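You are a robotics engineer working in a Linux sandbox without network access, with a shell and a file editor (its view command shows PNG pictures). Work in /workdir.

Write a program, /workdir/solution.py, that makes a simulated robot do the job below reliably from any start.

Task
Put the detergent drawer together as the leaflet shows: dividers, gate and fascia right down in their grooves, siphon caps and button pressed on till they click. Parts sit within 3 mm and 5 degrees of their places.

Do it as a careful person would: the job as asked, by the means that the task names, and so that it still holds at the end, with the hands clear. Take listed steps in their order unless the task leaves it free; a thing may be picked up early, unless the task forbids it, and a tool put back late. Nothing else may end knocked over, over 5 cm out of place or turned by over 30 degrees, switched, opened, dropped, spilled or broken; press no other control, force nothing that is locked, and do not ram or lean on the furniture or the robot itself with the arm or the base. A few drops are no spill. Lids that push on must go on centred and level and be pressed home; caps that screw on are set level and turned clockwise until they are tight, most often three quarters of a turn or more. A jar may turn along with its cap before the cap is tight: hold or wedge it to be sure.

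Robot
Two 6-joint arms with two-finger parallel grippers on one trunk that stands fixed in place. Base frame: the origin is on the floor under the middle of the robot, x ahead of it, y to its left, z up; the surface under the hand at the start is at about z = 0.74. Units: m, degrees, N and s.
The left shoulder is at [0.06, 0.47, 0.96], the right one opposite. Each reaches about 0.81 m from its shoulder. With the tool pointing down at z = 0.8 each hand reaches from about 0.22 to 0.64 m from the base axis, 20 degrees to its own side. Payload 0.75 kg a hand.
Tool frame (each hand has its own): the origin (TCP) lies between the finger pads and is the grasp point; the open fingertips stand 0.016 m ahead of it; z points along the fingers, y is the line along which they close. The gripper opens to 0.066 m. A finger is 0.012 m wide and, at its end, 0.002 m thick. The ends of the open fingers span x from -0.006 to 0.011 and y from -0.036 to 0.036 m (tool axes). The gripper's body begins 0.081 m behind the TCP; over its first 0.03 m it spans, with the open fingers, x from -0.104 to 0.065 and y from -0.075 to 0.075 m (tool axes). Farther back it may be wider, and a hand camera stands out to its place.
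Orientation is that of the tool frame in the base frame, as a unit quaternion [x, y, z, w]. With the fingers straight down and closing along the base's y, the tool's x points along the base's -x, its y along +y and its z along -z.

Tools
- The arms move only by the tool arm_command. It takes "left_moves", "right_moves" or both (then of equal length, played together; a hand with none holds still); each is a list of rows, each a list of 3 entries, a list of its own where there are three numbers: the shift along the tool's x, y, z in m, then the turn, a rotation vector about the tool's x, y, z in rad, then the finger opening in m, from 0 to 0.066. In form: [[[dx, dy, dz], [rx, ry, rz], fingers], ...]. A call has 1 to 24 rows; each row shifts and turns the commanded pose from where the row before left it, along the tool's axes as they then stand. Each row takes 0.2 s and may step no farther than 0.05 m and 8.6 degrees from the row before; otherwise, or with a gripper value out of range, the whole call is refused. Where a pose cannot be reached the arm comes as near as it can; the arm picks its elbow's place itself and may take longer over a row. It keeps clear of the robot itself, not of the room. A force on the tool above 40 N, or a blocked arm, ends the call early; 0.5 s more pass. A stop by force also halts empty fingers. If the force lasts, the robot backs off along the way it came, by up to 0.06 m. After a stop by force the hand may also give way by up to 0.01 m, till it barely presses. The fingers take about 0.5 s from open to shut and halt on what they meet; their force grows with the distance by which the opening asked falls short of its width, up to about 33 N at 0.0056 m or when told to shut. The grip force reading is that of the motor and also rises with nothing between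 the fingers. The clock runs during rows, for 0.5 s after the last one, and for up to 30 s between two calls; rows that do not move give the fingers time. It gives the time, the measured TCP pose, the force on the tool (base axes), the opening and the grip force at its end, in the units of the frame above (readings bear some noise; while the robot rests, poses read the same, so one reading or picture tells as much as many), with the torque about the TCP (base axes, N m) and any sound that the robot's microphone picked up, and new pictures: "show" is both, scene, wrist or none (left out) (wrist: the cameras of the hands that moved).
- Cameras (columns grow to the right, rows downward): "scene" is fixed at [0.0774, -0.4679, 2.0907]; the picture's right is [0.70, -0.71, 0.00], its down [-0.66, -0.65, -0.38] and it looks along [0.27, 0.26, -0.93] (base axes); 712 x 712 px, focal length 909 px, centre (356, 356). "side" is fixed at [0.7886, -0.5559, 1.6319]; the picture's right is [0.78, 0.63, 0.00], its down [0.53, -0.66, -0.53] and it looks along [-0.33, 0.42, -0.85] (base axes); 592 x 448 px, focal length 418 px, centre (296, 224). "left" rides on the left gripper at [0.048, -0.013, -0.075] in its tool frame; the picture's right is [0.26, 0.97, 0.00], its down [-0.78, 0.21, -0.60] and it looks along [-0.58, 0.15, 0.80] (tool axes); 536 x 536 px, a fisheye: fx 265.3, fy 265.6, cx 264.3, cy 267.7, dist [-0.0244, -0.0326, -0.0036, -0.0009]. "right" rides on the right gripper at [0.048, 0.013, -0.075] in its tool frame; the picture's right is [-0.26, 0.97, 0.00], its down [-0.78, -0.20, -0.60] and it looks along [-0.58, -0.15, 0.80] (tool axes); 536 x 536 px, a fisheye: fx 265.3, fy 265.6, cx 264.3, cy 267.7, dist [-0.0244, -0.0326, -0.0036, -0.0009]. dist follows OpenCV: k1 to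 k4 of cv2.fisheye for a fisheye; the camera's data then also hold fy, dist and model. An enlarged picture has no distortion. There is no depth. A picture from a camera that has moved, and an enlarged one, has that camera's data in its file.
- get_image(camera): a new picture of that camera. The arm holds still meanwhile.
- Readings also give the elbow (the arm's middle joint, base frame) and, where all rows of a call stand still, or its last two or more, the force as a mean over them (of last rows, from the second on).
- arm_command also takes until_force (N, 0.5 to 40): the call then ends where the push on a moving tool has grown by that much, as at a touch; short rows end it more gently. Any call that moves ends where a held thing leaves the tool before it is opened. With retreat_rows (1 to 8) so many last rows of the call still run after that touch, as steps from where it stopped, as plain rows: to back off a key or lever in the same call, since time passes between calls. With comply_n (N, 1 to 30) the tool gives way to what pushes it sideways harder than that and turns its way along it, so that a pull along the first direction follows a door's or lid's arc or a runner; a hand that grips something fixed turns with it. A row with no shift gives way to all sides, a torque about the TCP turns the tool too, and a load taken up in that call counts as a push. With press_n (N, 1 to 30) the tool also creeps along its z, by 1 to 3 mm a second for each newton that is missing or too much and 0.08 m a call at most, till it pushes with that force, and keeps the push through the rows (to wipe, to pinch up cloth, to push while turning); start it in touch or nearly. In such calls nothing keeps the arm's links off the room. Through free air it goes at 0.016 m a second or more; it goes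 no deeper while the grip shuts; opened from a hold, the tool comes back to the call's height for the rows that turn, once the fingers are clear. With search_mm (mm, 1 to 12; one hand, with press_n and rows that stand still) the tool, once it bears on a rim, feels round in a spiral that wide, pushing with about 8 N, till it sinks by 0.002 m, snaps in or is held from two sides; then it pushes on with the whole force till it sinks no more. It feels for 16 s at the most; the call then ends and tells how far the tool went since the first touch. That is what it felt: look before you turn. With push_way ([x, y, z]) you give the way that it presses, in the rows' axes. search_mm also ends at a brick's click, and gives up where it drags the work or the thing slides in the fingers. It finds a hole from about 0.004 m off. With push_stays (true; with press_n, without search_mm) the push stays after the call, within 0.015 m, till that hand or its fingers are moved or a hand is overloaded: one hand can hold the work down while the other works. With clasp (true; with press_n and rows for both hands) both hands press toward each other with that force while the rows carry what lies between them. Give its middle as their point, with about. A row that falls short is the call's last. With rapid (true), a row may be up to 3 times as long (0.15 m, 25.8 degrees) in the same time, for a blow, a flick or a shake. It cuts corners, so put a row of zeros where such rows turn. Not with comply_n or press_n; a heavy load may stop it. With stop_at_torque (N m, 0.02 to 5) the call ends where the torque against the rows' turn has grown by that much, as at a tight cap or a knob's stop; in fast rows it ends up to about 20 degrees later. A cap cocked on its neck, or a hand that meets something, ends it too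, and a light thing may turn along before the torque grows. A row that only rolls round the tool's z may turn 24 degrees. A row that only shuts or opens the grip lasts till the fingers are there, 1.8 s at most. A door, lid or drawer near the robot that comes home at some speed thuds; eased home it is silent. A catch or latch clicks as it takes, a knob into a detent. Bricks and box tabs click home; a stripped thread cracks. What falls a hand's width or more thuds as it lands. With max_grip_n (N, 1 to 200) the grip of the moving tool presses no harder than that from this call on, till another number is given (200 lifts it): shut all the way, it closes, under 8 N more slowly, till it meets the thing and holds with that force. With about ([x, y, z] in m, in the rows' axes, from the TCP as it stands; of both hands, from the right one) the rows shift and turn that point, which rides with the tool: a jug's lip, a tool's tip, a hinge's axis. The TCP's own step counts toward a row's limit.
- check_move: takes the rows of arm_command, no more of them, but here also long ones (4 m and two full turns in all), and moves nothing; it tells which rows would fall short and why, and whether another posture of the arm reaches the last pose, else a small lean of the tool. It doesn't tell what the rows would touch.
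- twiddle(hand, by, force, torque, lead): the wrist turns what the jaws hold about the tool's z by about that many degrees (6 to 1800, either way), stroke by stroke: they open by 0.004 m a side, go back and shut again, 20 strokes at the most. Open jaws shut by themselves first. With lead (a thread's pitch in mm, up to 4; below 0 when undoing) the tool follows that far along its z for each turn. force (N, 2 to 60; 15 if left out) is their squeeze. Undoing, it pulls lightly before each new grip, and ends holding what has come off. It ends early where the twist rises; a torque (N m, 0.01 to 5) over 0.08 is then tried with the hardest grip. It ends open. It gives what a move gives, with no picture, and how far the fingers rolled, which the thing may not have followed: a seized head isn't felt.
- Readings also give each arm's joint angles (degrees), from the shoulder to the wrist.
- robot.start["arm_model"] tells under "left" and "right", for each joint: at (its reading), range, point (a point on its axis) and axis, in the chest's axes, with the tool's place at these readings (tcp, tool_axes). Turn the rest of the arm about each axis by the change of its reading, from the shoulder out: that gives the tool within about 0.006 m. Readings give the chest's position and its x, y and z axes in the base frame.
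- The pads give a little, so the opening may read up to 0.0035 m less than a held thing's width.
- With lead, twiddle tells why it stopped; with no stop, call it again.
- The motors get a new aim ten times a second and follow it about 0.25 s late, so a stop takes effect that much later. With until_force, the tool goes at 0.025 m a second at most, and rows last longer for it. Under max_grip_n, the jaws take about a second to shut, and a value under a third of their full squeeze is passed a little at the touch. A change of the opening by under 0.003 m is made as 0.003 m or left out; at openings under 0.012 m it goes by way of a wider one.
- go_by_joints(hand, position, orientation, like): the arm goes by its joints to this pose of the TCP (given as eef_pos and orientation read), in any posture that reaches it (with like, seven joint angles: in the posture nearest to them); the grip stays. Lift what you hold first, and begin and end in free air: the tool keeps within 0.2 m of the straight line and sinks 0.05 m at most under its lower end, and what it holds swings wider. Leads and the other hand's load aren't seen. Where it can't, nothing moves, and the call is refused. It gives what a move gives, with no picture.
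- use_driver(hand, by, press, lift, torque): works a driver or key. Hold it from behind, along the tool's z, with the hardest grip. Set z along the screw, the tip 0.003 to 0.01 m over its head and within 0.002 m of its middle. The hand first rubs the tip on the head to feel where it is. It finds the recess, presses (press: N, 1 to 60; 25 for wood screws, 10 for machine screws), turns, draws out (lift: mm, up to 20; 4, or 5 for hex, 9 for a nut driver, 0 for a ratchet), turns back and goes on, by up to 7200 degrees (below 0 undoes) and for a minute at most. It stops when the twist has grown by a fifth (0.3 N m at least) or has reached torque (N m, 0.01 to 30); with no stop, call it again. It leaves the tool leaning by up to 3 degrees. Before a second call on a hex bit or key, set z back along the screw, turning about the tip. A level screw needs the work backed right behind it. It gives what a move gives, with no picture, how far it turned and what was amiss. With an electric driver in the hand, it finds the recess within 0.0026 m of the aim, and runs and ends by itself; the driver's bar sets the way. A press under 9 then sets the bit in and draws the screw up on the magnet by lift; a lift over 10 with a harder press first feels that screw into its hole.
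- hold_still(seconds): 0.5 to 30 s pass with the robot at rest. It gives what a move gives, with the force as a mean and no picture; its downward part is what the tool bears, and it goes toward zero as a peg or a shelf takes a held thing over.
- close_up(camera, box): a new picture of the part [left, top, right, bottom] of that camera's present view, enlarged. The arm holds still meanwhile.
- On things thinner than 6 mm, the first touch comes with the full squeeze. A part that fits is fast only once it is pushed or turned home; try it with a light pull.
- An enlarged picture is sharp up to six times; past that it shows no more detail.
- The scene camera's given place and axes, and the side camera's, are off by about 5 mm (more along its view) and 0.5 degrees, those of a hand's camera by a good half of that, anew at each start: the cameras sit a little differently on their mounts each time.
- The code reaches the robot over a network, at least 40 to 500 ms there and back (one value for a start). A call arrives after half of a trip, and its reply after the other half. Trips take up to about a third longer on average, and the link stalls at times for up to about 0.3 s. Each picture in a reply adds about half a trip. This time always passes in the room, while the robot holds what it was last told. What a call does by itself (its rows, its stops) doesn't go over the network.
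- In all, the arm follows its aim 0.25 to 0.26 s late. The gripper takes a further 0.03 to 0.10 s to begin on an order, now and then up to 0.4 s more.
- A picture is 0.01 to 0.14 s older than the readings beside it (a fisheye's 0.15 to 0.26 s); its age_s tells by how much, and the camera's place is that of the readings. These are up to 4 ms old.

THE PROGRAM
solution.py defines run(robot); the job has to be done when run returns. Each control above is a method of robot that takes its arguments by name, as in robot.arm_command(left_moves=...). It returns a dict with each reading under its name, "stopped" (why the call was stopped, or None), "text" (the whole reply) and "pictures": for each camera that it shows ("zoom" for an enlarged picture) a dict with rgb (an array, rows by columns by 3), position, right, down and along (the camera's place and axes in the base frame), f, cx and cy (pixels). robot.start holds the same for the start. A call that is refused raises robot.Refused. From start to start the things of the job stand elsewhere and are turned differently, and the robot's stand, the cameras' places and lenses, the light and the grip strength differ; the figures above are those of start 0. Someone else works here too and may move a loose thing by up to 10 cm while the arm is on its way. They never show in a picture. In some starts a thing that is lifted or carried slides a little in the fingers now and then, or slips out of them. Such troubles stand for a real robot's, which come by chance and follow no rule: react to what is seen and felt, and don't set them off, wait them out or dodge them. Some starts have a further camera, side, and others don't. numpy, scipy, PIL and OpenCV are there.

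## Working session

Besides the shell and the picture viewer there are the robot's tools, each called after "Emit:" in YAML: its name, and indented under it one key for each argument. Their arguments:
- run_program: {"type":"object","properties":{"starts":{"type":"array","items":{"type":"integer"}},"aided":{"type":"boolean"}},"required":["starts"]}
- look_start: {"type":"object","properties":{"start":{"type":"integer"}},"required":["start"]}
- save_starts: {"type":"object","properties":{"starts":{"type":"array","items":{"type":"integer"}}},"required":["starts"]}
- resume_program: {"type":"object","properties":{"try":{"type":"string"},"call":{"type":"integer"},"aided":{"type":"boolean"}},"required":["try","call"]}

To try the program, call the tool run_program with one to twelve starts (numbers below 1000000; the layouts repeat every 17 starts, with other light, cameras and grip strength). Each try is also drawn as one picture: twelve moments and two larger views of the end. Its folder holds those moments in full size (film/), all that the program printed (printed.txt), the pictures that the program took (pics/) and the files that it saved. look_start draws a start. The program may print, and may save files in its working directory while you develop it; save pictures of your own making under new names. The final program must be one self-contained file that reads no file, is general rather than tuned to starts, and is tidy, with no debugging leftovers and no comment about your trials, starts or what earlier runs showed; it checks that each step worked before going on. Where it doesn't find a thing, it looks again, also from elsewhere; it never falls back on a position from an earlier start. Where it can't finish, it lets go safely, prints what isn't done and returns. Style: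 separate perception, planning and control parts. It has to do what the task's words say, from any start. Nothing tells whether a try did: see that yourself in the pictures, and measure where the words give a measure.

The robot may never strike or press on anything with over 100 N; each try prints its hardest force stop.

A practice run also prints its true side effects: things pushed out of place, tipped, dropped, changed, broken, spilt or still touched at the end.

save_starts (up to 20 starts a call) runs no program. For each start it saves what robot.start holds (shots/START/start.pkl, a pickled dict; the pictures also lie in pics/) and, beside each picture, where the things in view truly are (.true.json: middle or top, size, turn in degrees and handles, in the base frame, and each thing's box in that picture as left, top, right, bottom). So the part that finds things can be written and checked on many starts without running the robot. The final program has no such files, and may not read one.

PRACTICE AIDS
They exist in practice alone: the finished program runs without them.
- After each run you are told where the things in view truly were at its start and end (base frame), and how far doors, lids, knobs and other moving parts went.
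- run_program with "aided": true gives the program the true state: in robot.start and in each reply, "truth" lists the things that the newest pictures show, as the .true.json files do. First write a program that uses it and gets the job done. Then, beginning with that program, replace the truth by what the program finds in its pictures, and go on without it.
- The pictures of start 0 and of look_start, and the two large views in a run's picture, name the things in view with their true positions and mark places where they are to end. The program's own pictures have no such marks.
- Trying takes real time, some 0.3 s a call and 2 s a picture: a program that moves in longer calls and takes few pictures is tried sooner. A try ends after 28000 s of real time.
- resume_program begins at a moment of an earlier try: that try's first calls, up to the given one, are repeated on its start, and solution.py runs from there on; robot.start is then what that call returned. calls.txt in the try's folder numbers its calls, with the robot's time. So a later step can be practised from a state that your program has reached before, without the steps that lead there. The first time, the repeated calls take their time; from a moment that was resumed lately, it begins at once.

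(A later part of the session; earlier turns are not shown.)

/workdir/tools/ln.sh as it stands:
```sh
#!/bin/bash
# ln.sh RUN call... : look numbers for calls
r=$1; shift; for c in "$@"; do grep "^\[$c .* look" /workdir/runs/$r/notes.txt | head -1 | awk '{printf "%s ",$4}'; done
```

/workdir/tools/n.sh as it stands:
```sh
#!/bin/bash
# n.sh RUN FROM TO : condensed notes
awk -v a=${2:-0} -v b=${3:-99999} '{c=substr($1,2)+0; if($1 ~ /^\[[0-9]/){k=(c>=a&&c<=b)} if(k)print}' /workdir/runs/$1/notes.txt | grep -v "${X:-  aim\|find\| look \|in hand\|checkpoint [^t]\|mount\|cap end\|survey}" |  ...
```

View /workdir/view/a.png

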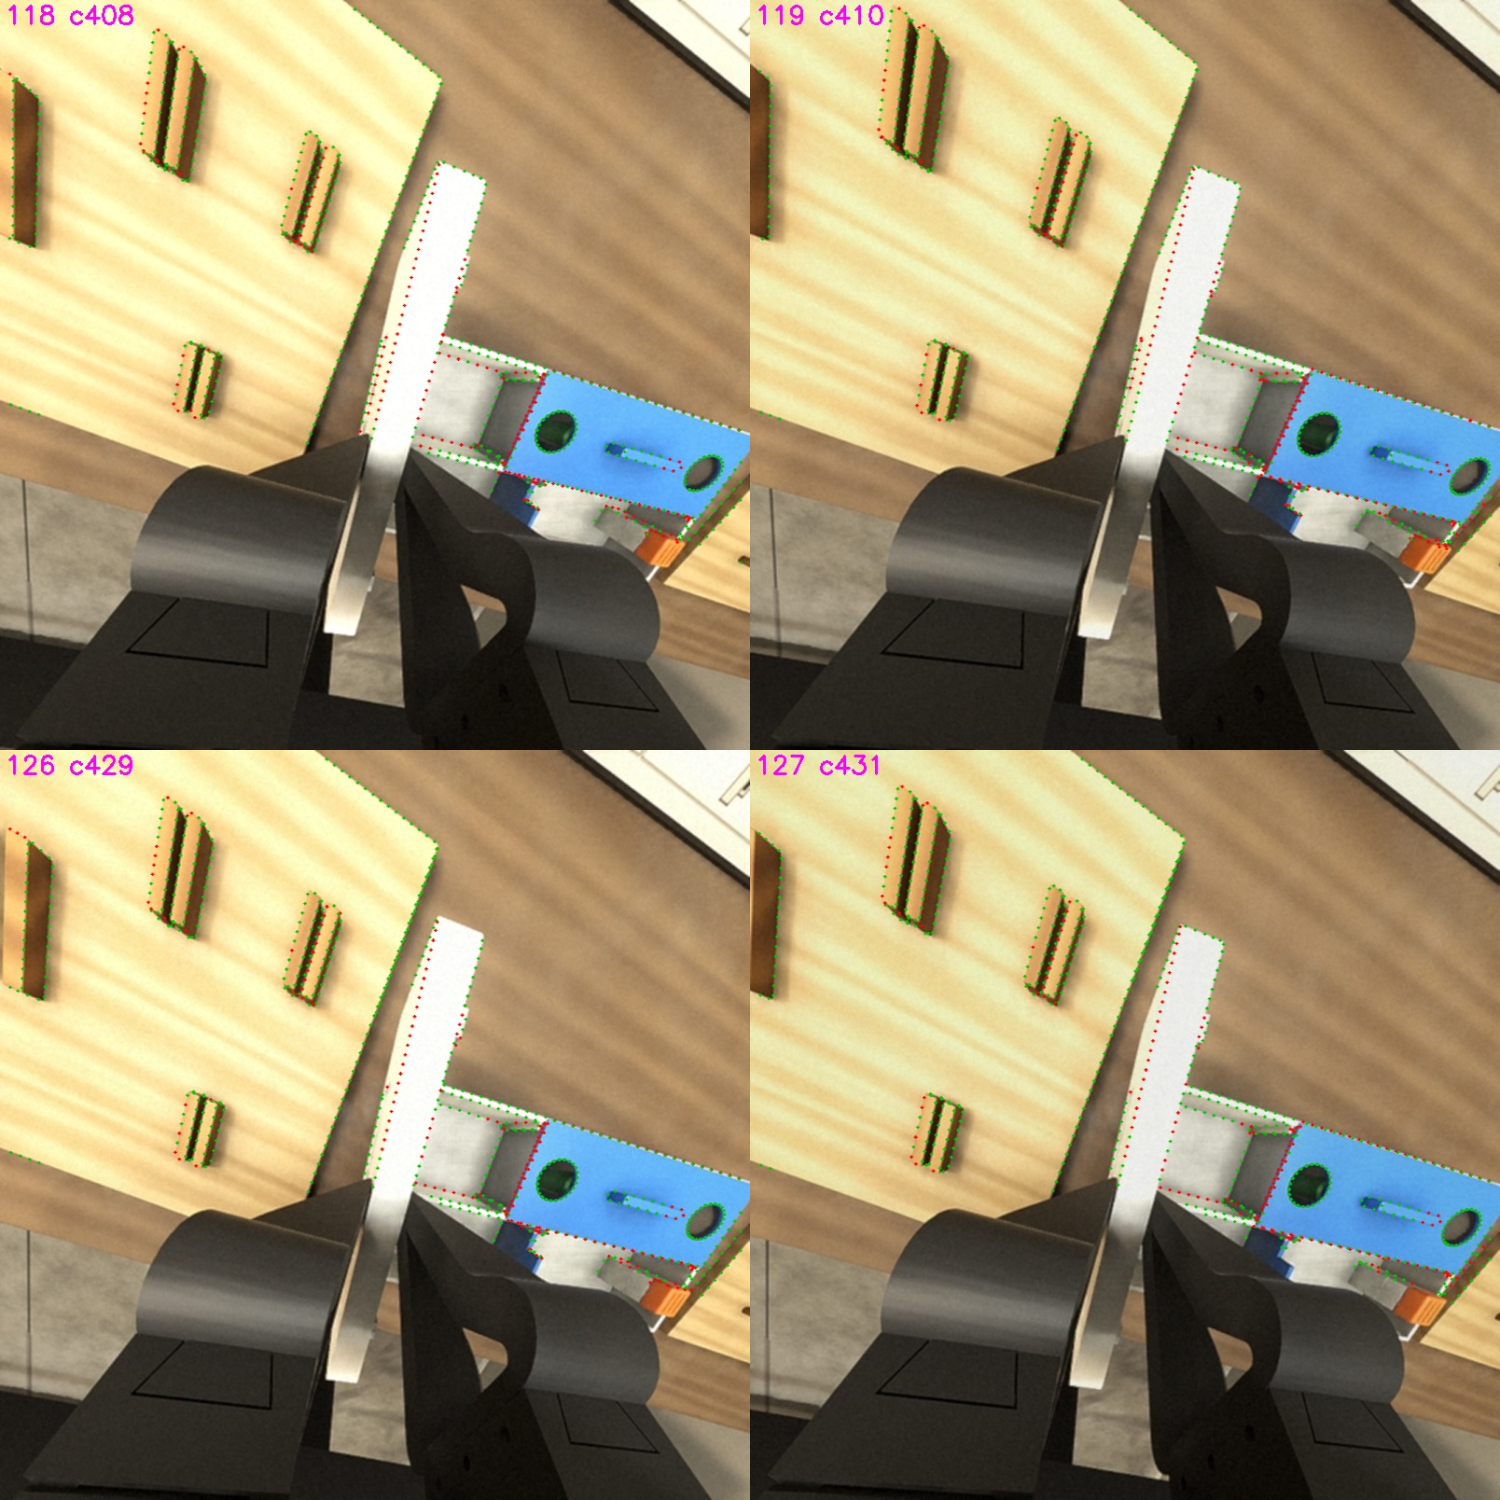

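```bash
cd /workdir && for r in 031_start5 031_start8 031_start18 030_start19; do echo == $r; tools/n.sh $r $(grep "done button" runs/$r/notes.txt | sed 's/\[\([0-9]*\).*/\1/') 9999 | head -32 | grep -v "next\|gripped\|slid\|take drawer"; done
```

```text
== 031_start5
[457 918s] off seat button 0.37 [-0.01 -0.17 0.74] 0.761
[461 934s] take fascia left -4.62 lean 45.0 [-21.83 -58.5 27.8 ] 0.033 0.013
[472 952s] set down at [0.47 0.32 0.74] [0. 0. 1.]
[507 1040s] take fascia left -2.76 lean 19.0 [-6. -5.03 69.97] 0.012 0.013
[519 1060s] rel [-4.59 15.29 32.31 -5.25 15.42 37.97] 6.6
[521 1065s] rel [-1.92 4.33 4.17 -2.57 4.52 11.02] 3.5
[527 1077s] rel [-1.16 3.31 4.74 -1.11 3.46 10.86] 0.7
[529 1081s] rel [-0.14 3.72 3.1 0.87 3.76 6.09] 3.5
[532 1087s] rel [-7.5 15.04 26.91 -7.59 15.28 34.76] 4.8
[534 1092s] rel [-3.62 5.22 1.71 -3.57 5.48 9.79] 6.7
[539 1102s] rel [-1.63 3.82 3.66 -2.07 4.01 10.57] 1.1
[541 1105s] rel [-0.88 -0.28 -8.58 -0.85 -0.09 -1.52] 4.7
[541 1105s] down 0.000
[543 1111s] rel [ -1.42 -0.49 -42.73 -1.07 -0.49 -43.93] 29.2
[546 1116s] off seat fascia 0.55 [-0.45 -0.07 1.17] 1.850
== 031_start8
[504 1050s] off seat button 0.42 [-0.07 -0.09 0.49] 0.580
[508 1064s] take fascia left -1.4 lean 22.0 [-6. 6.03 69.24] 0.012 0.013
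[518 1080s] lengthwise -1.446 [ 1.34 1.63 -0.96 -6.8 -1.26 -7.77 -1.56 -8.54 -1.86 -7.57 -2.16]
[520 1085s] rel [-3.17 15.22 31.88 -2.9 15.41 38.66] 11.3
[522 1090s] rel [ 1.34 5.71 8.38 1.48 5.81 13.39] 9.9
[528 1102s] rel [-1.75 2.69 2.89 -1.17 2.87 9.68] 2.1
[534 1115s] rel [-1.09 2.93 3.88 -1.41 3.1 10.47] 0.5
[536 1118s] rel [0.62 2.22 0.08 1.77 2.27 3.3 ] 4.4
[539 1125s] rel [-4.81 17.48 30.91 -5.16 17.6 36.35] 5.2
[541 1130s] rel [-2. 6.41 8.45 -2.2 6.58 15.03] 0.9
[547 1142s] rel [-0.07 3.26 2.14 -0.53 3.48 9.68] 2.1
[551 1150s] rel [-1.08 5.43 5.17 -0.93 5.55 10.65] 0.9
[553 1154s] rel [0.39 3.69 0.35 1.29 3.74 3.63] 3.0
[556 1161s] rel [-3.72 19.34 30.52 -3.99 19.49 36.7 ] 7.9
[558 1165s] rel [-2.33 2.77 7.87 -2.37 2.93 14.23] 0.9
[564 1178s] rel [-1.22 1.07 2.85 -1.06 1.25 9.47] 0.6
[566 1182s] rel [-0.35 0.34 -9.22 -0.8 0.47 -3.54] 6.9
[566 1182s] down 0.000
[568 1187s] rel [ 1.03 1.4 -43.27 0.61 1.41 -45.17] 31.5
[571 1193s] off seat fascia 0.72 [-0.28 0.22 2.21] 2.564
[574 1199s] off seat fascia 0.73 [-0.39 0.25 2.9 ] 3.185
[579 1212s] pressed 6 0.0 [ 1.19 -1.46 -4.18] [ 0.05 -0.03 8.23]
[583 1216s] off seat fascia 0.8 [-0.44 0.28 3.97] 5.024
[586 1222s] off seat fascia 0.81 [-0.3 0.3 4.35] 5.700
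[590 1232s] pressed 6 0.0 [ 0.63 -0.6 -7.43] [ 0.13 -0.12 7.8 ]
[594 1237s] off seat fascia 0.77 [-0.46 0.39 4.07] 5.146
[597 1242s] off seat fascia 0.8 [-0.46 0.39 4.19] 5.580
[601 1252s] pressed 6 0.0 [ 0.55 -0.54 -7.84] [-0.7 0.62 7.82]
[604 1257s] TROUBLE the fascia is not right down
[604 1257s] checkpoint trouble
== 031_start18
[366 676s] off seat button 0.39 [0.06 0.11 2.07] 2.134
[371 695s] take fascia left -1.43 lean 17.0 [-6. -5.03 69.97] 0.012 0.013
[383 713s] rel [-8.06 11.99 31.01 -8.92 12.15 37.15] 6.8
[385 718s] rel [-2.75 6.13 7.04 -2.28 6.26 12.83] 2.6
[387 721s] rel [-1.17 2.39 2.62 -1.22 2.59 9.73] 0.6
[389 724s] rel [-0.41 0.09 -8.97 -1.18 0.29 -1.89] 6.9
[389 724s] down 0.000
[391 729s] rel [ -0.45 -0.09 -45.88 0.09 -0.09 -46.35] 28.7
[394 735s] off seat fascia 0.66 [-0.22 0.01 1.3 ] 2.133
[397 740s] off seat fascia 0.73 [-0.62 0.01 3.27] 3.946
[401 750s] pressed 6 0.0 [ 0.51 -0.58 -5.86] [-2.87 2.99 6.41]
[405 754s] off seat fascia 0.75 [-0.54 -0.07 3.12] 3.958
[408 760s] off seat fascia 0.73 [-0.58 -0.04 2.46] 3.148
[412 769s] pressed 6 0.0 [ 1.57 -1.78 -4.74] [-0.07 -0.19 8.12]
[416 773s] off seat fascia 0.73 [-0.59 -0.12 2.71] 3.546
[419 777s] off seat fascia 0.73 [-0.52 -0.1 1.94] 2.586
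[423 786s] pressed 6 0.0 [ 0.03 -0.83 -5.47] [-0.52 0.44 7.83]
[426 791s] TROUBLE the fascia is not right down
[426 791s] checkpoint trouble
[440 812s] off seat fascia 0.82 [-0.12 0.26 2.72] 3.446
[444 821s] pressed 6 0.0 [ 0.68 -0.6 -6.22] [-0.28 -0.11 7.81]
[448 825s] off seat fascia 0.85 [-0.04 0.12 1.37] 1.694
== 030_start19
[503 1022s] off seat button 0.35 [0.15 0.23 2.48] 2.614
[509 1043s] take fascia left -1.49 lean 17.0 [-6. -5.03 69.97] 0.012 0.013
[521 1065s] rel [-5.73 13.54 24.41 -5. 13.74 31.62] 1.6
[523 1069s] rel [-2.44 4.01 3.94 -1.88 4.18 10.56] 3.4
[533 1090s] rel [-0.4 3.03 2.21 -0.69 3.19 8.57] 1.4
[535 1094s] rel [0.06 4.66 2.27 1.16 4.67 3.01] 6.0
[538 1100s] rel [-7. 15.22 31.38 -6.71 15.34 37.01] 0.8
[540 1103s] rel [-2.93 5.15 3.51 -2.54 5.37 10.98] 3.9
[542 1107s] rel [-1.15 4.49 1.87 -0.97 4.66 8.39] 0.8
[544 1110s] rel [-0.67 2.31 -5.5 -0.8 2.4 -0.79] 4.0
[546 1112s] rel [-0.64 2.25 -5.47 -0.58 2.34 -0.83] 3.4
[549 1118s] rel [-6.38 17.42 33.01 -5.96 17.57 39.19] 4.1
[551 1122s] rel [-0.83 3.22 6.71 -0.74 3.4 13.43] 2.0
[559 1139s] rel [-0.71 0.46 2.41 -0.74 0.63 8.99] 0.6
[561 1142s] rel [0.19 1.44 1.84 1.21 1.45 2.95] 4.3
[564 1148s] rel [-5.92 13.08 34.07 -5.35 13.21 39.89] 3.9
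[566 1152s] rel [-2.48 3.15 2.8 -2.56 3.38 10.41] 4.2
[568 1156s] rel [-0.31 1.52 2.16 -0.83 1.67 8.41] 1.6
[570 1159s] rel [-1.28 3.08 3.83 -1.18 3.23 9.95] 0.3
[572 1162s] rel [-0.63 -0.02 -8.76 -0.91 0.12 -2.85] 6.7
[574 1167s] rel [ -0.89 0.4 -44.98 -0.33 0.42 -47.21] 30.4
[574 1167s] down 0.000 [-1.2 -0.3 1. ]
[577 1172s] off seat fascia 0.68 [-0.23 0.06 1.24] 2.329
[580 1178s] off seat fascia 0.68 [-0.47 0.09 1.66] 1.903
[584 1187s] pressed 6 6.0 [ 0.28 -0.98 -5.59] [ 2.28 -2.63 8.14]
[588 1192s] off seat fascia 0.68 [-0.46 -0.01 0.88] 1.143
```

```bash
cd /workdir && rm -f view/a.png; python3 - <<'E'
import cv2,numpy as np,subprocess
def ln(r,c): return int(subprocess.check_output(['tools/ln.sh',r,str(c)]))
a=cv2.imread('runs/031_start0/look118.jpg');print(a.shape)
k=a.shape[0]/750
a=cv2.resize(a[int(300*k):int(550*k),int(400*k):int(650*k)],(700,700),interpolation=cv2.INTER_CUBIC)
t=[a]+[cv2.resize(cv2.imread('runs/%s/look%03d.jpg'%(r,ln(r,c))),(700,700)) for r,c in(('031_start8',564),('031_start8',583),('031_start18',387))]
cv2.imwrite('view/a.png',np.vstack([np.hstack(t[:2]),np.hstack(t[2:])]))
E
```

```text
(804, 804, 3)
```

View /workdir/view/a.png

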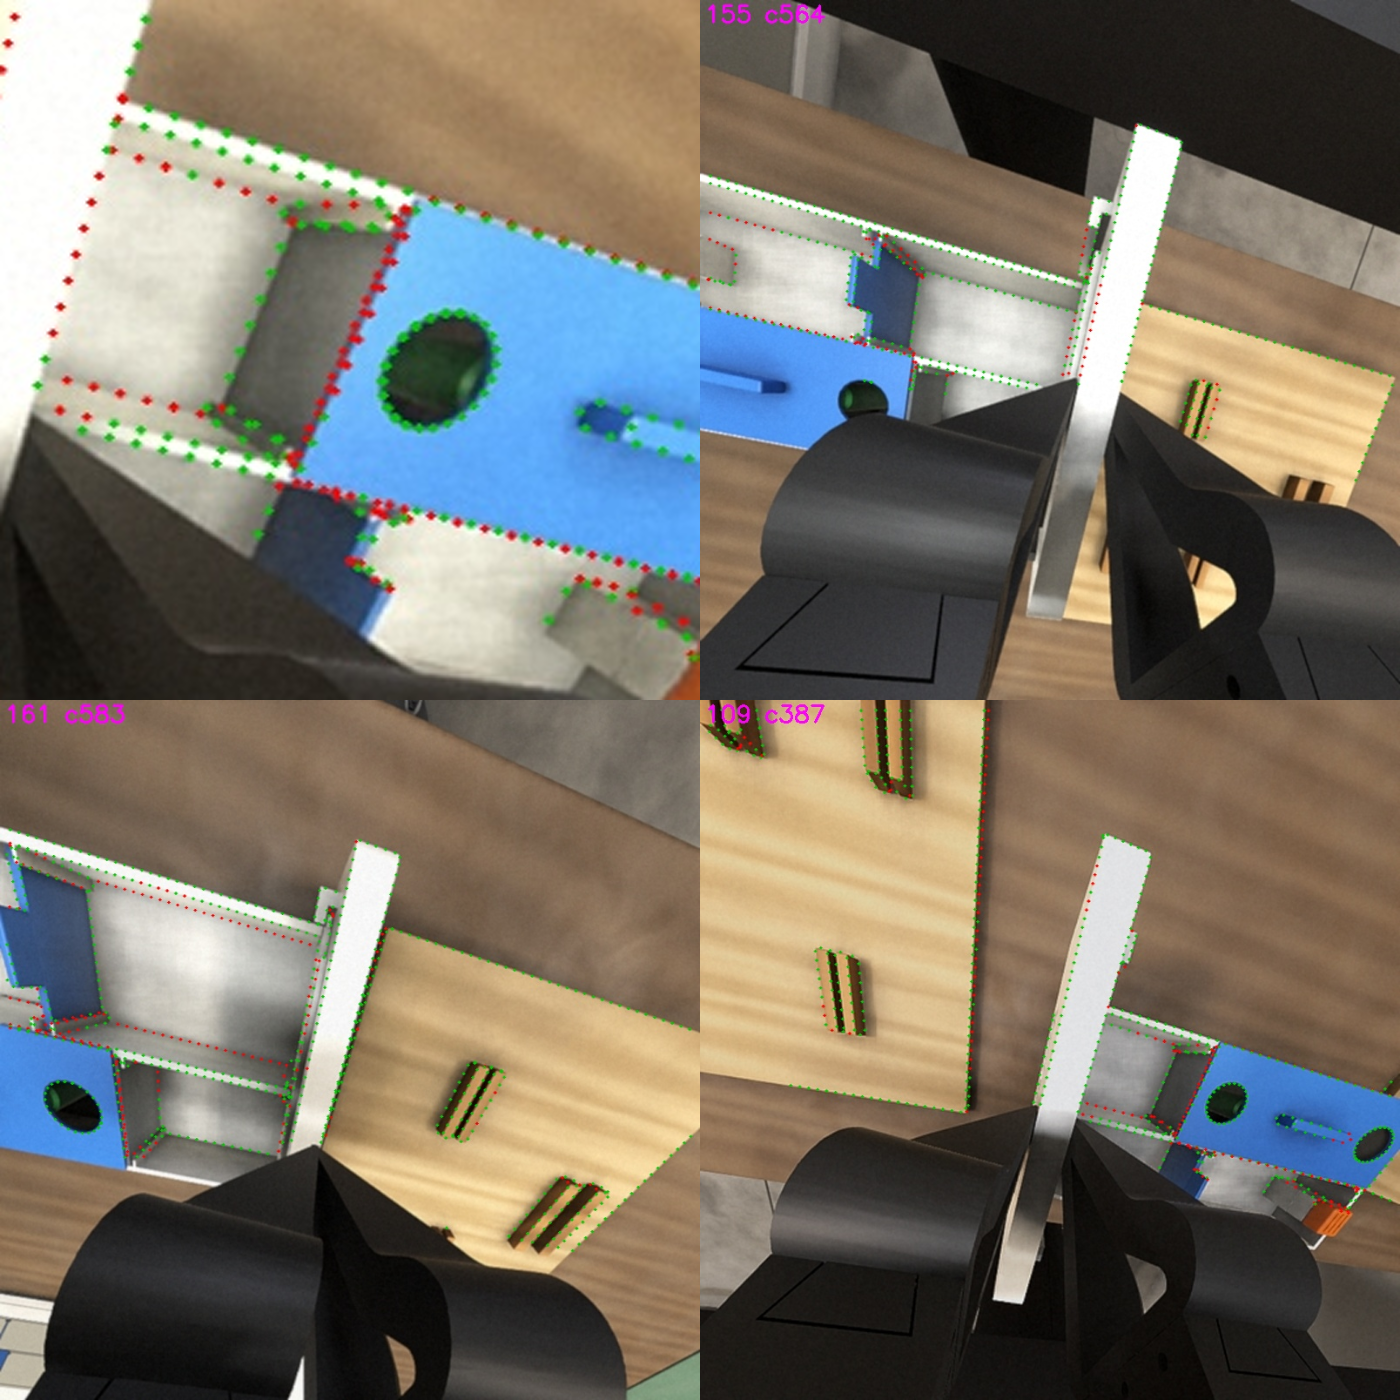

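```bash
cd /workdir; wc -l src/*; ls runs | tail -20
```

```text
    10 src/00_head.py
    50 src/05_dev.py
   135 src/10_geometry.py
    66 src/20_kinematics.py
   169 src/25_shapes.py
   113 src/27_gripper.py
   386 src/30_edges.py
    57 src/35_calibration.py
   107 src/40_cameras.py
   345 src/45_survey.py
   213 src/47_world.py
   228 src/50_planning.py
   303 src/55_stations.py
   134 src/60_arm.py
   388 src/70_job.py
  2704 total
022_start8
023_start8
024_start8
025_start8
026_start8
027_start8
028_start8
029_start8
030_start17
030_start18
030_start19
030_start8
031_start0
031_start1
031_start14
031_start18
031_start5
031_start6
031_start7
031_start8
```

```bash
cd /workdir; cat src/70_job.py
```

```text
# ======================================================================================
# Control: the job
# ======================================================================================

CLEARLY_SEEN = 0.28


class Job:
    def __init__(self, robot):
        self.robot, self.world = robot, World(robot)
        self.arms = [Arm(robot, "left"), Arm(robot, "right")]
        self.steps, self.upset = leaflet_steps(), False

    # ---- getting about ----

    def go(self, arm, goal):
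        """Takes one tool to a pose, with the other one out of the way."""
        for other in self.arms:
            if other is not arm and goal is not arm.rest:
                self.park(other)
        relief = Relief(self.world.obstacles())
        goal = shifted(goal, Z * np.clip(relief.rise(goal[None], arm.opening, 4)[0] + 0.006, 0, 0.1))
        arm.trim = np.zeros(6)
        arm.follow(plan_way(arm, goal, relief))

    def park(self, arm):
        if gap(arm.tool(), arm.rest)[0] > 0.04:
            self.go(arm, arm.rest)

    def find_mount(self, arm):
        views, widths = [], []
        for opening in (0.02, 0.045):
            arm.grip(opening)
            views.append(arm.camera.view(apply(arm.tool(), box((-0.02, 0.02), (-0.035, 0.035), (0, 0.02))), arm.width))
            widths.append(arm.width)
        arm.camera.find_mount(views, widths)

    def see(self, arm, points, thing, **options):
        """Looks, and makes sure that a thing is there."""
        self.world.look(arm, points, **options)
        if thing.score < CLEARLY_SEEN and "sought" not in options:
            self.world.look(arm, points, sought=thing, **options)
        if thing.score < CLEARLY_SEEN:
            raise Trouble("the %s is not where it was" % thing.name)

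    # ---- taking and letting go ----

    def inspect(self, plan):
        """Has a close look at what is to be taken."""
        arm, thing = plan.arm, plan.thing
        arm.grip(WIDEST)
        self.go(arm, shifted(thing.pose() @ plan.grip, 0.07 * Z))
        self.see(arm, cube(apply(thing.pose(), plan.grip[:3, 3]), 0.07), thing, sought=thing, doubted=True)
        if thing.name == "cap" and thing.lies():
            self.see_ends(arm, thing)
        thing.square_up()

    def see_ends(self, arm, cap):
        """Looks at a lying cap from beyond either end till it is clear which one is open."""
        for tool in plan_end_views(arm, cap):
            if cap.certainty < 0.7:
                self.go(arm, tool)
                self.world.look(arm, cube(cap.middle(), 0.06), cap.corners(), sought=cap)

    def take(self, plan):
        """Shuts the fingers on a thing."""
        arm, thing, world = plan.arm, plan.thing, self.world
        note("take", thing.name, arm.side, round(plan.quality, 2), "lean", lean(thing.pose() @ plan.grip).round(), plan.grip[:3, 3] / MM, plan.width, plan.room)  #DEV

        def grip(height=0.0):
            return shifted(thing.pose() @ plan.grip, height * Z)

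        def look(**options):
            before = grip()
            self.see(arm, cube(apply(grip(), FINGERTIP), 0.035), thing, **options)
            if (np.array(gap(before, grip())) > (0.02, 15)).any():
                raise Trouble("the %s has moved" % thing.name)

        if (np.array(gap(arm.tool(), grip(0.07))) > (0.015, 5)).any():
            self.go(arm, grip(0.07))
        arm.grip(plan.width + plan.room)
        arm.line(grip(0.028))
        look(sought=thing, doubted=thing.score < 0.45)
        clear = max(thing.corners()[:, 2].max() - apply(grip(), FINGERTIP)[2], 0.004) + 0.004
        arm.aim(grip(min(clear, 0.018)), -Z, FINGERTIP, 0.8)
        look()
        for tries in range(8):
            arm.aim(grip(), -Z, FINGERTIP, 0.6)
            miss = difference(arm.tool() @ pose(FINGERTIP), grip() @ pose(FINGERTIP))[:3]
            if np.abs(miss).max() < (1.1 + tries / 6) * MM:
                break
        if np.abs(miss).max() > 0.004:
            raise Trouble("the fingers do not get to the %s" % thing.name)
        arm.grip(0)
        note("gripped", miss / MM, arm.width)  #DEV
        if not arm.has(plan.width):
            arm.grip(plan.width + plan.room)
            raise Trouble("the fingers missed the %s" % thing.name)
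        held = inverse(arm.tool()) @ thing.pose()
        held = turned(held, exp_rot(np.cross(held[:3, :3] @ plan.grip[:3, 1], Y)), PADS)
        thing.attach(arm.frame, shifted(held, -Y * apply(held, apply(plan.grip, PADS))[1]))
        thing.held, thing.may_seat, arm.holds, arm.held_width = True, plan.seats, thing, plan.width

    def pick_up(self, plan):
        arm, thing = plan.arm, plan.thing
        self.take(plan)
        arm.line(shifted(arm.tool(), 0.04 * Z), 0.04)
        self.world.look(arm, cube(thing.middle(), 0.06), thing.corners(), sought=thing)
        if not arm.has(plan.width):
            raise Trouble("the %s slipped from the fingers" % thing.name)

    def let_go(self, arm, parent=None):
        """Opens the fingers and lifts them off; what they held is then fixed to the parent frame."""
        thing = arm.holds
        T = thing.pose() if parent is None else inverse(parent.world()) @ thing.pose()
        thing.attach(parent, T)
        thing.held, arm.holds = False, None
        arm.grip(arm.held_width + ROOM_TO_LEAVE)
        arm.line(shifted(arm.tool(), 0.035 * Z))

    # ---- the three kinds of move ----

    def slide(self, plan):
        """Slides the drawer along the table."""
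        arm, drawer = plan.arm, plan.thing
        note("slide to", plan.goal[:2, 3], heading(plan.goal[:3, 0]), len(plan.way))  #DEV
        self.take(plan)
        start = drawer.pose()
        tools = [shifted(T, 0.0015 * Z) @ inverse(drawer.frame.T) for T in [start] + plan.way[1:]]
        arm.follow([arm.calibration.joints_for(between(a, b, share)) for a, b in zip(tools, tools[1:]) for share in (1 / 3, 2 / 3, 1)])
        self.let_go(arm)
        drawer.frame.T = flat_pose(*drawer.pose()[:2, 3], TABLE, heading(drawer.pose()[:3, 0]))
        arm.grip(WIDEST)
        self.see(arm, drawer.corners(), drawer, sought=drawer)
        note("slid to", drawer.pose()[:2, 3], heading(drawer.pose()[:3, 0]))  #DEV

    def set_down(self, plan):
        """Puts the held part on the table, to take it anew."""
        arm, thing, world = plan.arm, plan.thing, self.world
        note("set down at", plan.goal[:3, 3], plan.goal[2, :3])  #DEV

        def tool(height):
            return shifted(plan.goal, height * Z) @ inverse(thing.frame.T)

        self.go(arm, tool(0.03))
        world.look(arm, cube(thing.middle() - 0.03 * Z, 0.1), thing.corners(), sought=thing)
        arm.aim(tool(0.006), -Z, FINGERTIP, 0.9)
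        arm.aim(tool(-0.001), -Z, FINGERTIP, 0.0, back=0.009)
        self.let_go(arm)
        thing.frame.T = come_to_rest(thing.kind, turned(thing.pose(), level(thing.pose()), thing.middle()), world.boards)
        arm.grip(WIDEST)
        self.see(arm, cube(thing.middle(), 0.1), thing, sought=thing, doubted=True)
        thing.square_up()

    def insert(self, step, plan):
        """Starts the held part in its guide, slides it down as far as the fingers have room, and lets go."""
        arm, thing, drawer = plan.arm, plan.thing, self.world.drawer
        entry = Entry(step, plan, drawer)

        def look(**options):
            self.see(arm, entry.region(), drawer, detail=entry.detail(), **options)
            note("rel", (entry.feet_from(entry.goal) - step.entry * Z).ravel() / MM, round(entry.off_line(), 1))  #DEV
            if not arm.has(arm.held_width):
                raise Trouble("the %s slipped from the fingers" % thing.name)

        self.go(arm, entry.tool_before(0.035))
        checkpoint(self, "hover", plan=plan)  #DEV
        for hedge in (0, 2.5, -2.5, 0, 5, -5):
            look(sought=drawer)
            entry.hedge(hedge)
            self.line_up(arm, entry, look)
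            if self.enter(arm, entry, look) and self.descend(arm, entry, look):
                break
            arm.line(shifted(arm.tool(), (max(entry.depth(), 0) + 0.02) * Z), 0.03)
            arm.line(entry.tool_before(0.035))
        else:
            step.failures += 1
            thing.may_seat = step.failures % 2 == 1 and thing.name != "cap"
            raise Trouble("the %s does not enter its guide" % step.name)
        self.let_go(arm, drawer.frame)
        thing.frame.T, thing.seated, step.thing, step.goal = entry.goal, True, thing, entry.goal
        checkpoint(self, "released", plan=plan)  #DEV

    @staticmethod
    def line_up(arm, entry, look):
        """Comes at the guide anew till the part stands just before it, and in line with it."""
        pivot = apply(entry.thing.frame.T, entry.feet.mean(0))
        arm.aim(entry.tool_before(0.009), entry.way(), pivot, 0.9)
        look()
        for tries in range(14):
            arm.aim(entry.tool_before(0.003 / -entry.step.way[2]), entry.way(), pivot, 0.45)
            if entry.off_line() < 1 + tries / 14:
                look()
                if entry.off_line() < 1.15 + tries / 14:
                    return

    @staticmethod
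    def enter(arm, entry, look):
        """Goes on into the mouth of the guide; tells whether the part is in it."""
        arm.advance(entry.way() * (entry.feet_from(entry.mouth)[0, 2] + entry.step.depth) / -entry.step.way[2])
        look(sought=entry.drawer)
        if -0.001 < entry.depth() < 0.0015:
            arm.advance(-0.003 * Z)
            look()
        return entry.depth() > 0.0015 and entry.in_guide()

    def descend(self, arm, entry, look):
        """Slides the part down as far as the fingers have room; tells whether it may be let go."""
        step, around = entry.step, Relief(self.world.obstacles())
        rise = max(around.rise(entry.tool_for(entry.goal)[None], arm.held_width + room, 2)[0] for room in (0, ROOM_TO_LEAVE))
        rise = np.clip(rise, step.rests_at + 0.0005, step.release)
        note("down", rise)  #DEV
        if step.clicks:
            arm.advance(Z * min(rise + entry.depth() - step.entry, 0))
            look()  #DEV
            return True
        arm.line(entry.tool_for(shifted(entry.goal, rise * Z)), 0.02)
        look(sought=entry.drawer)
        return entry.depth() > min(0.012, 0.3 * step.entry) and entry.in_guide()

    # ---- making sure ----

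    def off_seat(self, arm, step):
        """Looks at a part in the drawer; tells how far it is from its seat: sideways and at its highest corner."""
        thing, world = step.thing, self.world
        thing.frame.T = step.goal
        self.see(arm, cube(thing.middle(), 0.06), world.drawer, sought=world.drawer, checked=thing)
        moves = apply(thing.frame.T, thing.kind.corners) - apply(step.goal, thing.kind.corners)
        note("off seat", thing.name, round(thing.score, 2), moves.mean(0) / MM, moves[:, 2].max() / MM)  #DEV
        return norm(moves.mean(0)[:2]), moves[:, 2].max()

    def press(self, step):
        """Pushes a part down onto its seat with the shut fingertips."""
        world, thing = self.world, step.thing

        def top():
            return apply(thing.pose(), thing.kind.top)

        def over(height):
            return shifted(tool, top() + height * Z - apply(tool, FINGERTIP))

        arm, tool = plan_press(self.arms, top(), Relief(world.obstacles()), None if step.clicks else thing.pose()[:3, 1])
        if not arm:
            raise Trouble("the %s is out of reach" % thing.name)
        self.go(arm, over(0.035))
        arm.grip(0)
        self.off_seat(arm, step)
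        arm.aim(over(0.012), -Z, FINGERTIP, 0.8)
        self.see(arm, cube(top(), 0.05), world.drawer)
        for tries in range(6):
            arm.aim(over(0.004), -Z, FINGERTIP, 0.6)
            if norm((apply(arm.tool(), FINGERTIP) - top())[:2]) < (1.3 + tries / 3) * MM:
                break
        arm.sounds = ""
        before = apply(arm.tool(), FINGERTIP)  #DEV
        for force in (9, 16, 23, 30) if step.clicks else (6,):
            arm.press(force, 2)
            note("pressed", force, lean(tool).round(), (apply(arm.tool(), FINGERTIP) - before) / MM, arm.force())  #DEV
            step.clicked |= "snap" in arm.sounds or "click" in arm.sounds
            if step.clicked:
                break
        arm.advance(0.05 * Z, 0.05)
        arm.anchor()
        arm.line(over(0.035))
        return arm

    def secure(self, arm, step):
        """Checks the part that was put in, and presses it home if it needs that."""
        arm = arm or self.press(step)
        for _ in range(3):
            aside, above = self.off_seat(arm, step)
            if step.clicked or not step.clicks and step.thing.score > 0.2 and aside < 0.002 and above < 0.002:
                step.thing.frame.T, step.done = step.goal, True
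                return
            arm = self.press(step)
        raise Trouble("the %s is not right down" % step.name)

    # ---- the whole ----

    def do(self, step):
        """Gets a step's part into the drawer, sliding that or setting the part down on the way if need be."""
        done = []
        while len(done) < 10:
            what, plan = plan_next(self.world, self.arms, self.steps, step, done)
            done.append(what)
            if what == "slide":
                self.inspect(plan)
                self.slide(plan)
                continue
            for stage in () if plan.arm.holds else (self.inspect, self.pick_up):
                stage(plan)
                plan = plan_again(self.world, plan, step if what == "seat" else None)
                if not plan:
                    break
            if plan and what == "set down":
                self.set_down(plan)
            elif plan:
                self.insert(step, plan)
                self.secure(plan.arm, step)
                checkpoint(self, "done " + step.name)  #DEV
                return
        raise Trouble("the %s does not get to its place" % step.name)

    def make_sure_of(self, name):
        """Sees to it that a loose part of this name is known; looks again, more closely and from elsewhere."""
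        world, parts = self.world, [step.name for step in self.steps]

        def known():
            return any(not thing.seated for thing in world.named(name))

        if not known():
            self.start_afresh(zoom=5)
        for arm, tool in plan_search(world, self.arms) if not known() else ():
            arm.grip(WIDEST)
            self.go(arm, tool)
            world.search_from(arm, parts)
            if known():
                break
        if not known():
            raise Trouble("the %s is nowhere to be seen" % name)

    def prepare(self):
        for arm in self.arms:
            arm.anchor()
            self.find_mount(arm)
            self.park(arm)
        self.world.survey([step.name for step in self.steps])

    def free_hand(self, arm):
        """After a mishap: lifts a hand clear; it keeps a part that it still holds."""
        if not arm.anchored:
            arm.anchor()
        thing = arm.holds
        if thing and (thing.name == "drawer" or not arm.has(arm.held_width)):
            self.let_go(arm)
        if apply(arm.tool(), FINGERTIP)[2] < TABLE + 0.12:
            arm.line(shifted(arm.tool(), 0.06 * Z), 0.04)
        self.park(arm)

    def start_afresh(self, zoom=3):
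        for arm in sorted(self.arms, key=lambda arm: -gap(arm.tool(), arm.rest)[0]):
            self.free_hand(arm)
        self.world.survey([step.name for step in self.steps], zoom)

    def put_away(self):
        """Sets down whatever part is in a hand."""
        for arm in self.arms:
            if arm.holds:
                plan = plan_putting_away(self.world, arm)
                self.set_down(plan)

    def persist(self, action, tries):
        """Tries an action till it goes through, starting afresh after each mishap; tells whether it did."""
        for attempt in range(tries):
            try:
                if self.upset:
                    self.start_afresh(zoom=3 + attempt // 2 % 2)
                self.upset = False
                action()
                return True
            except Exception as trouble:
                if not isinstance(trouble, Trouble): note(__import__("traceback").format_exc())  #DEV
                note("TROUBLE", trouble)  #DEV
                print(trouble)
                self.upset = True
                checkpoint(self, "trouble")  #DEV
        return False

    def carry_out(self, step):
        if step.thing:
            self.secure(None, step)
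        else:
            self.make_sure_of(step.name)
            self.do(step)

    def run(self):
        self.persist(self.prepare, 3)
        checkpoint(self, "surveyed")  #DEV
        self.carry_on()

    def carry_on(self):
        for step in self.steps:
            if not step.done and not self.persist(lambda: self.carry_out(step), 5):  #DEV
                break
        self.persist(self.put_away, 3)
        self.persist(self.start_afresh, 2)
        missing = [step.name for step in self.steps if not step.done]
        print("Not done: " + ", ".join(missing) if missing else "The drawer is put together.")
```

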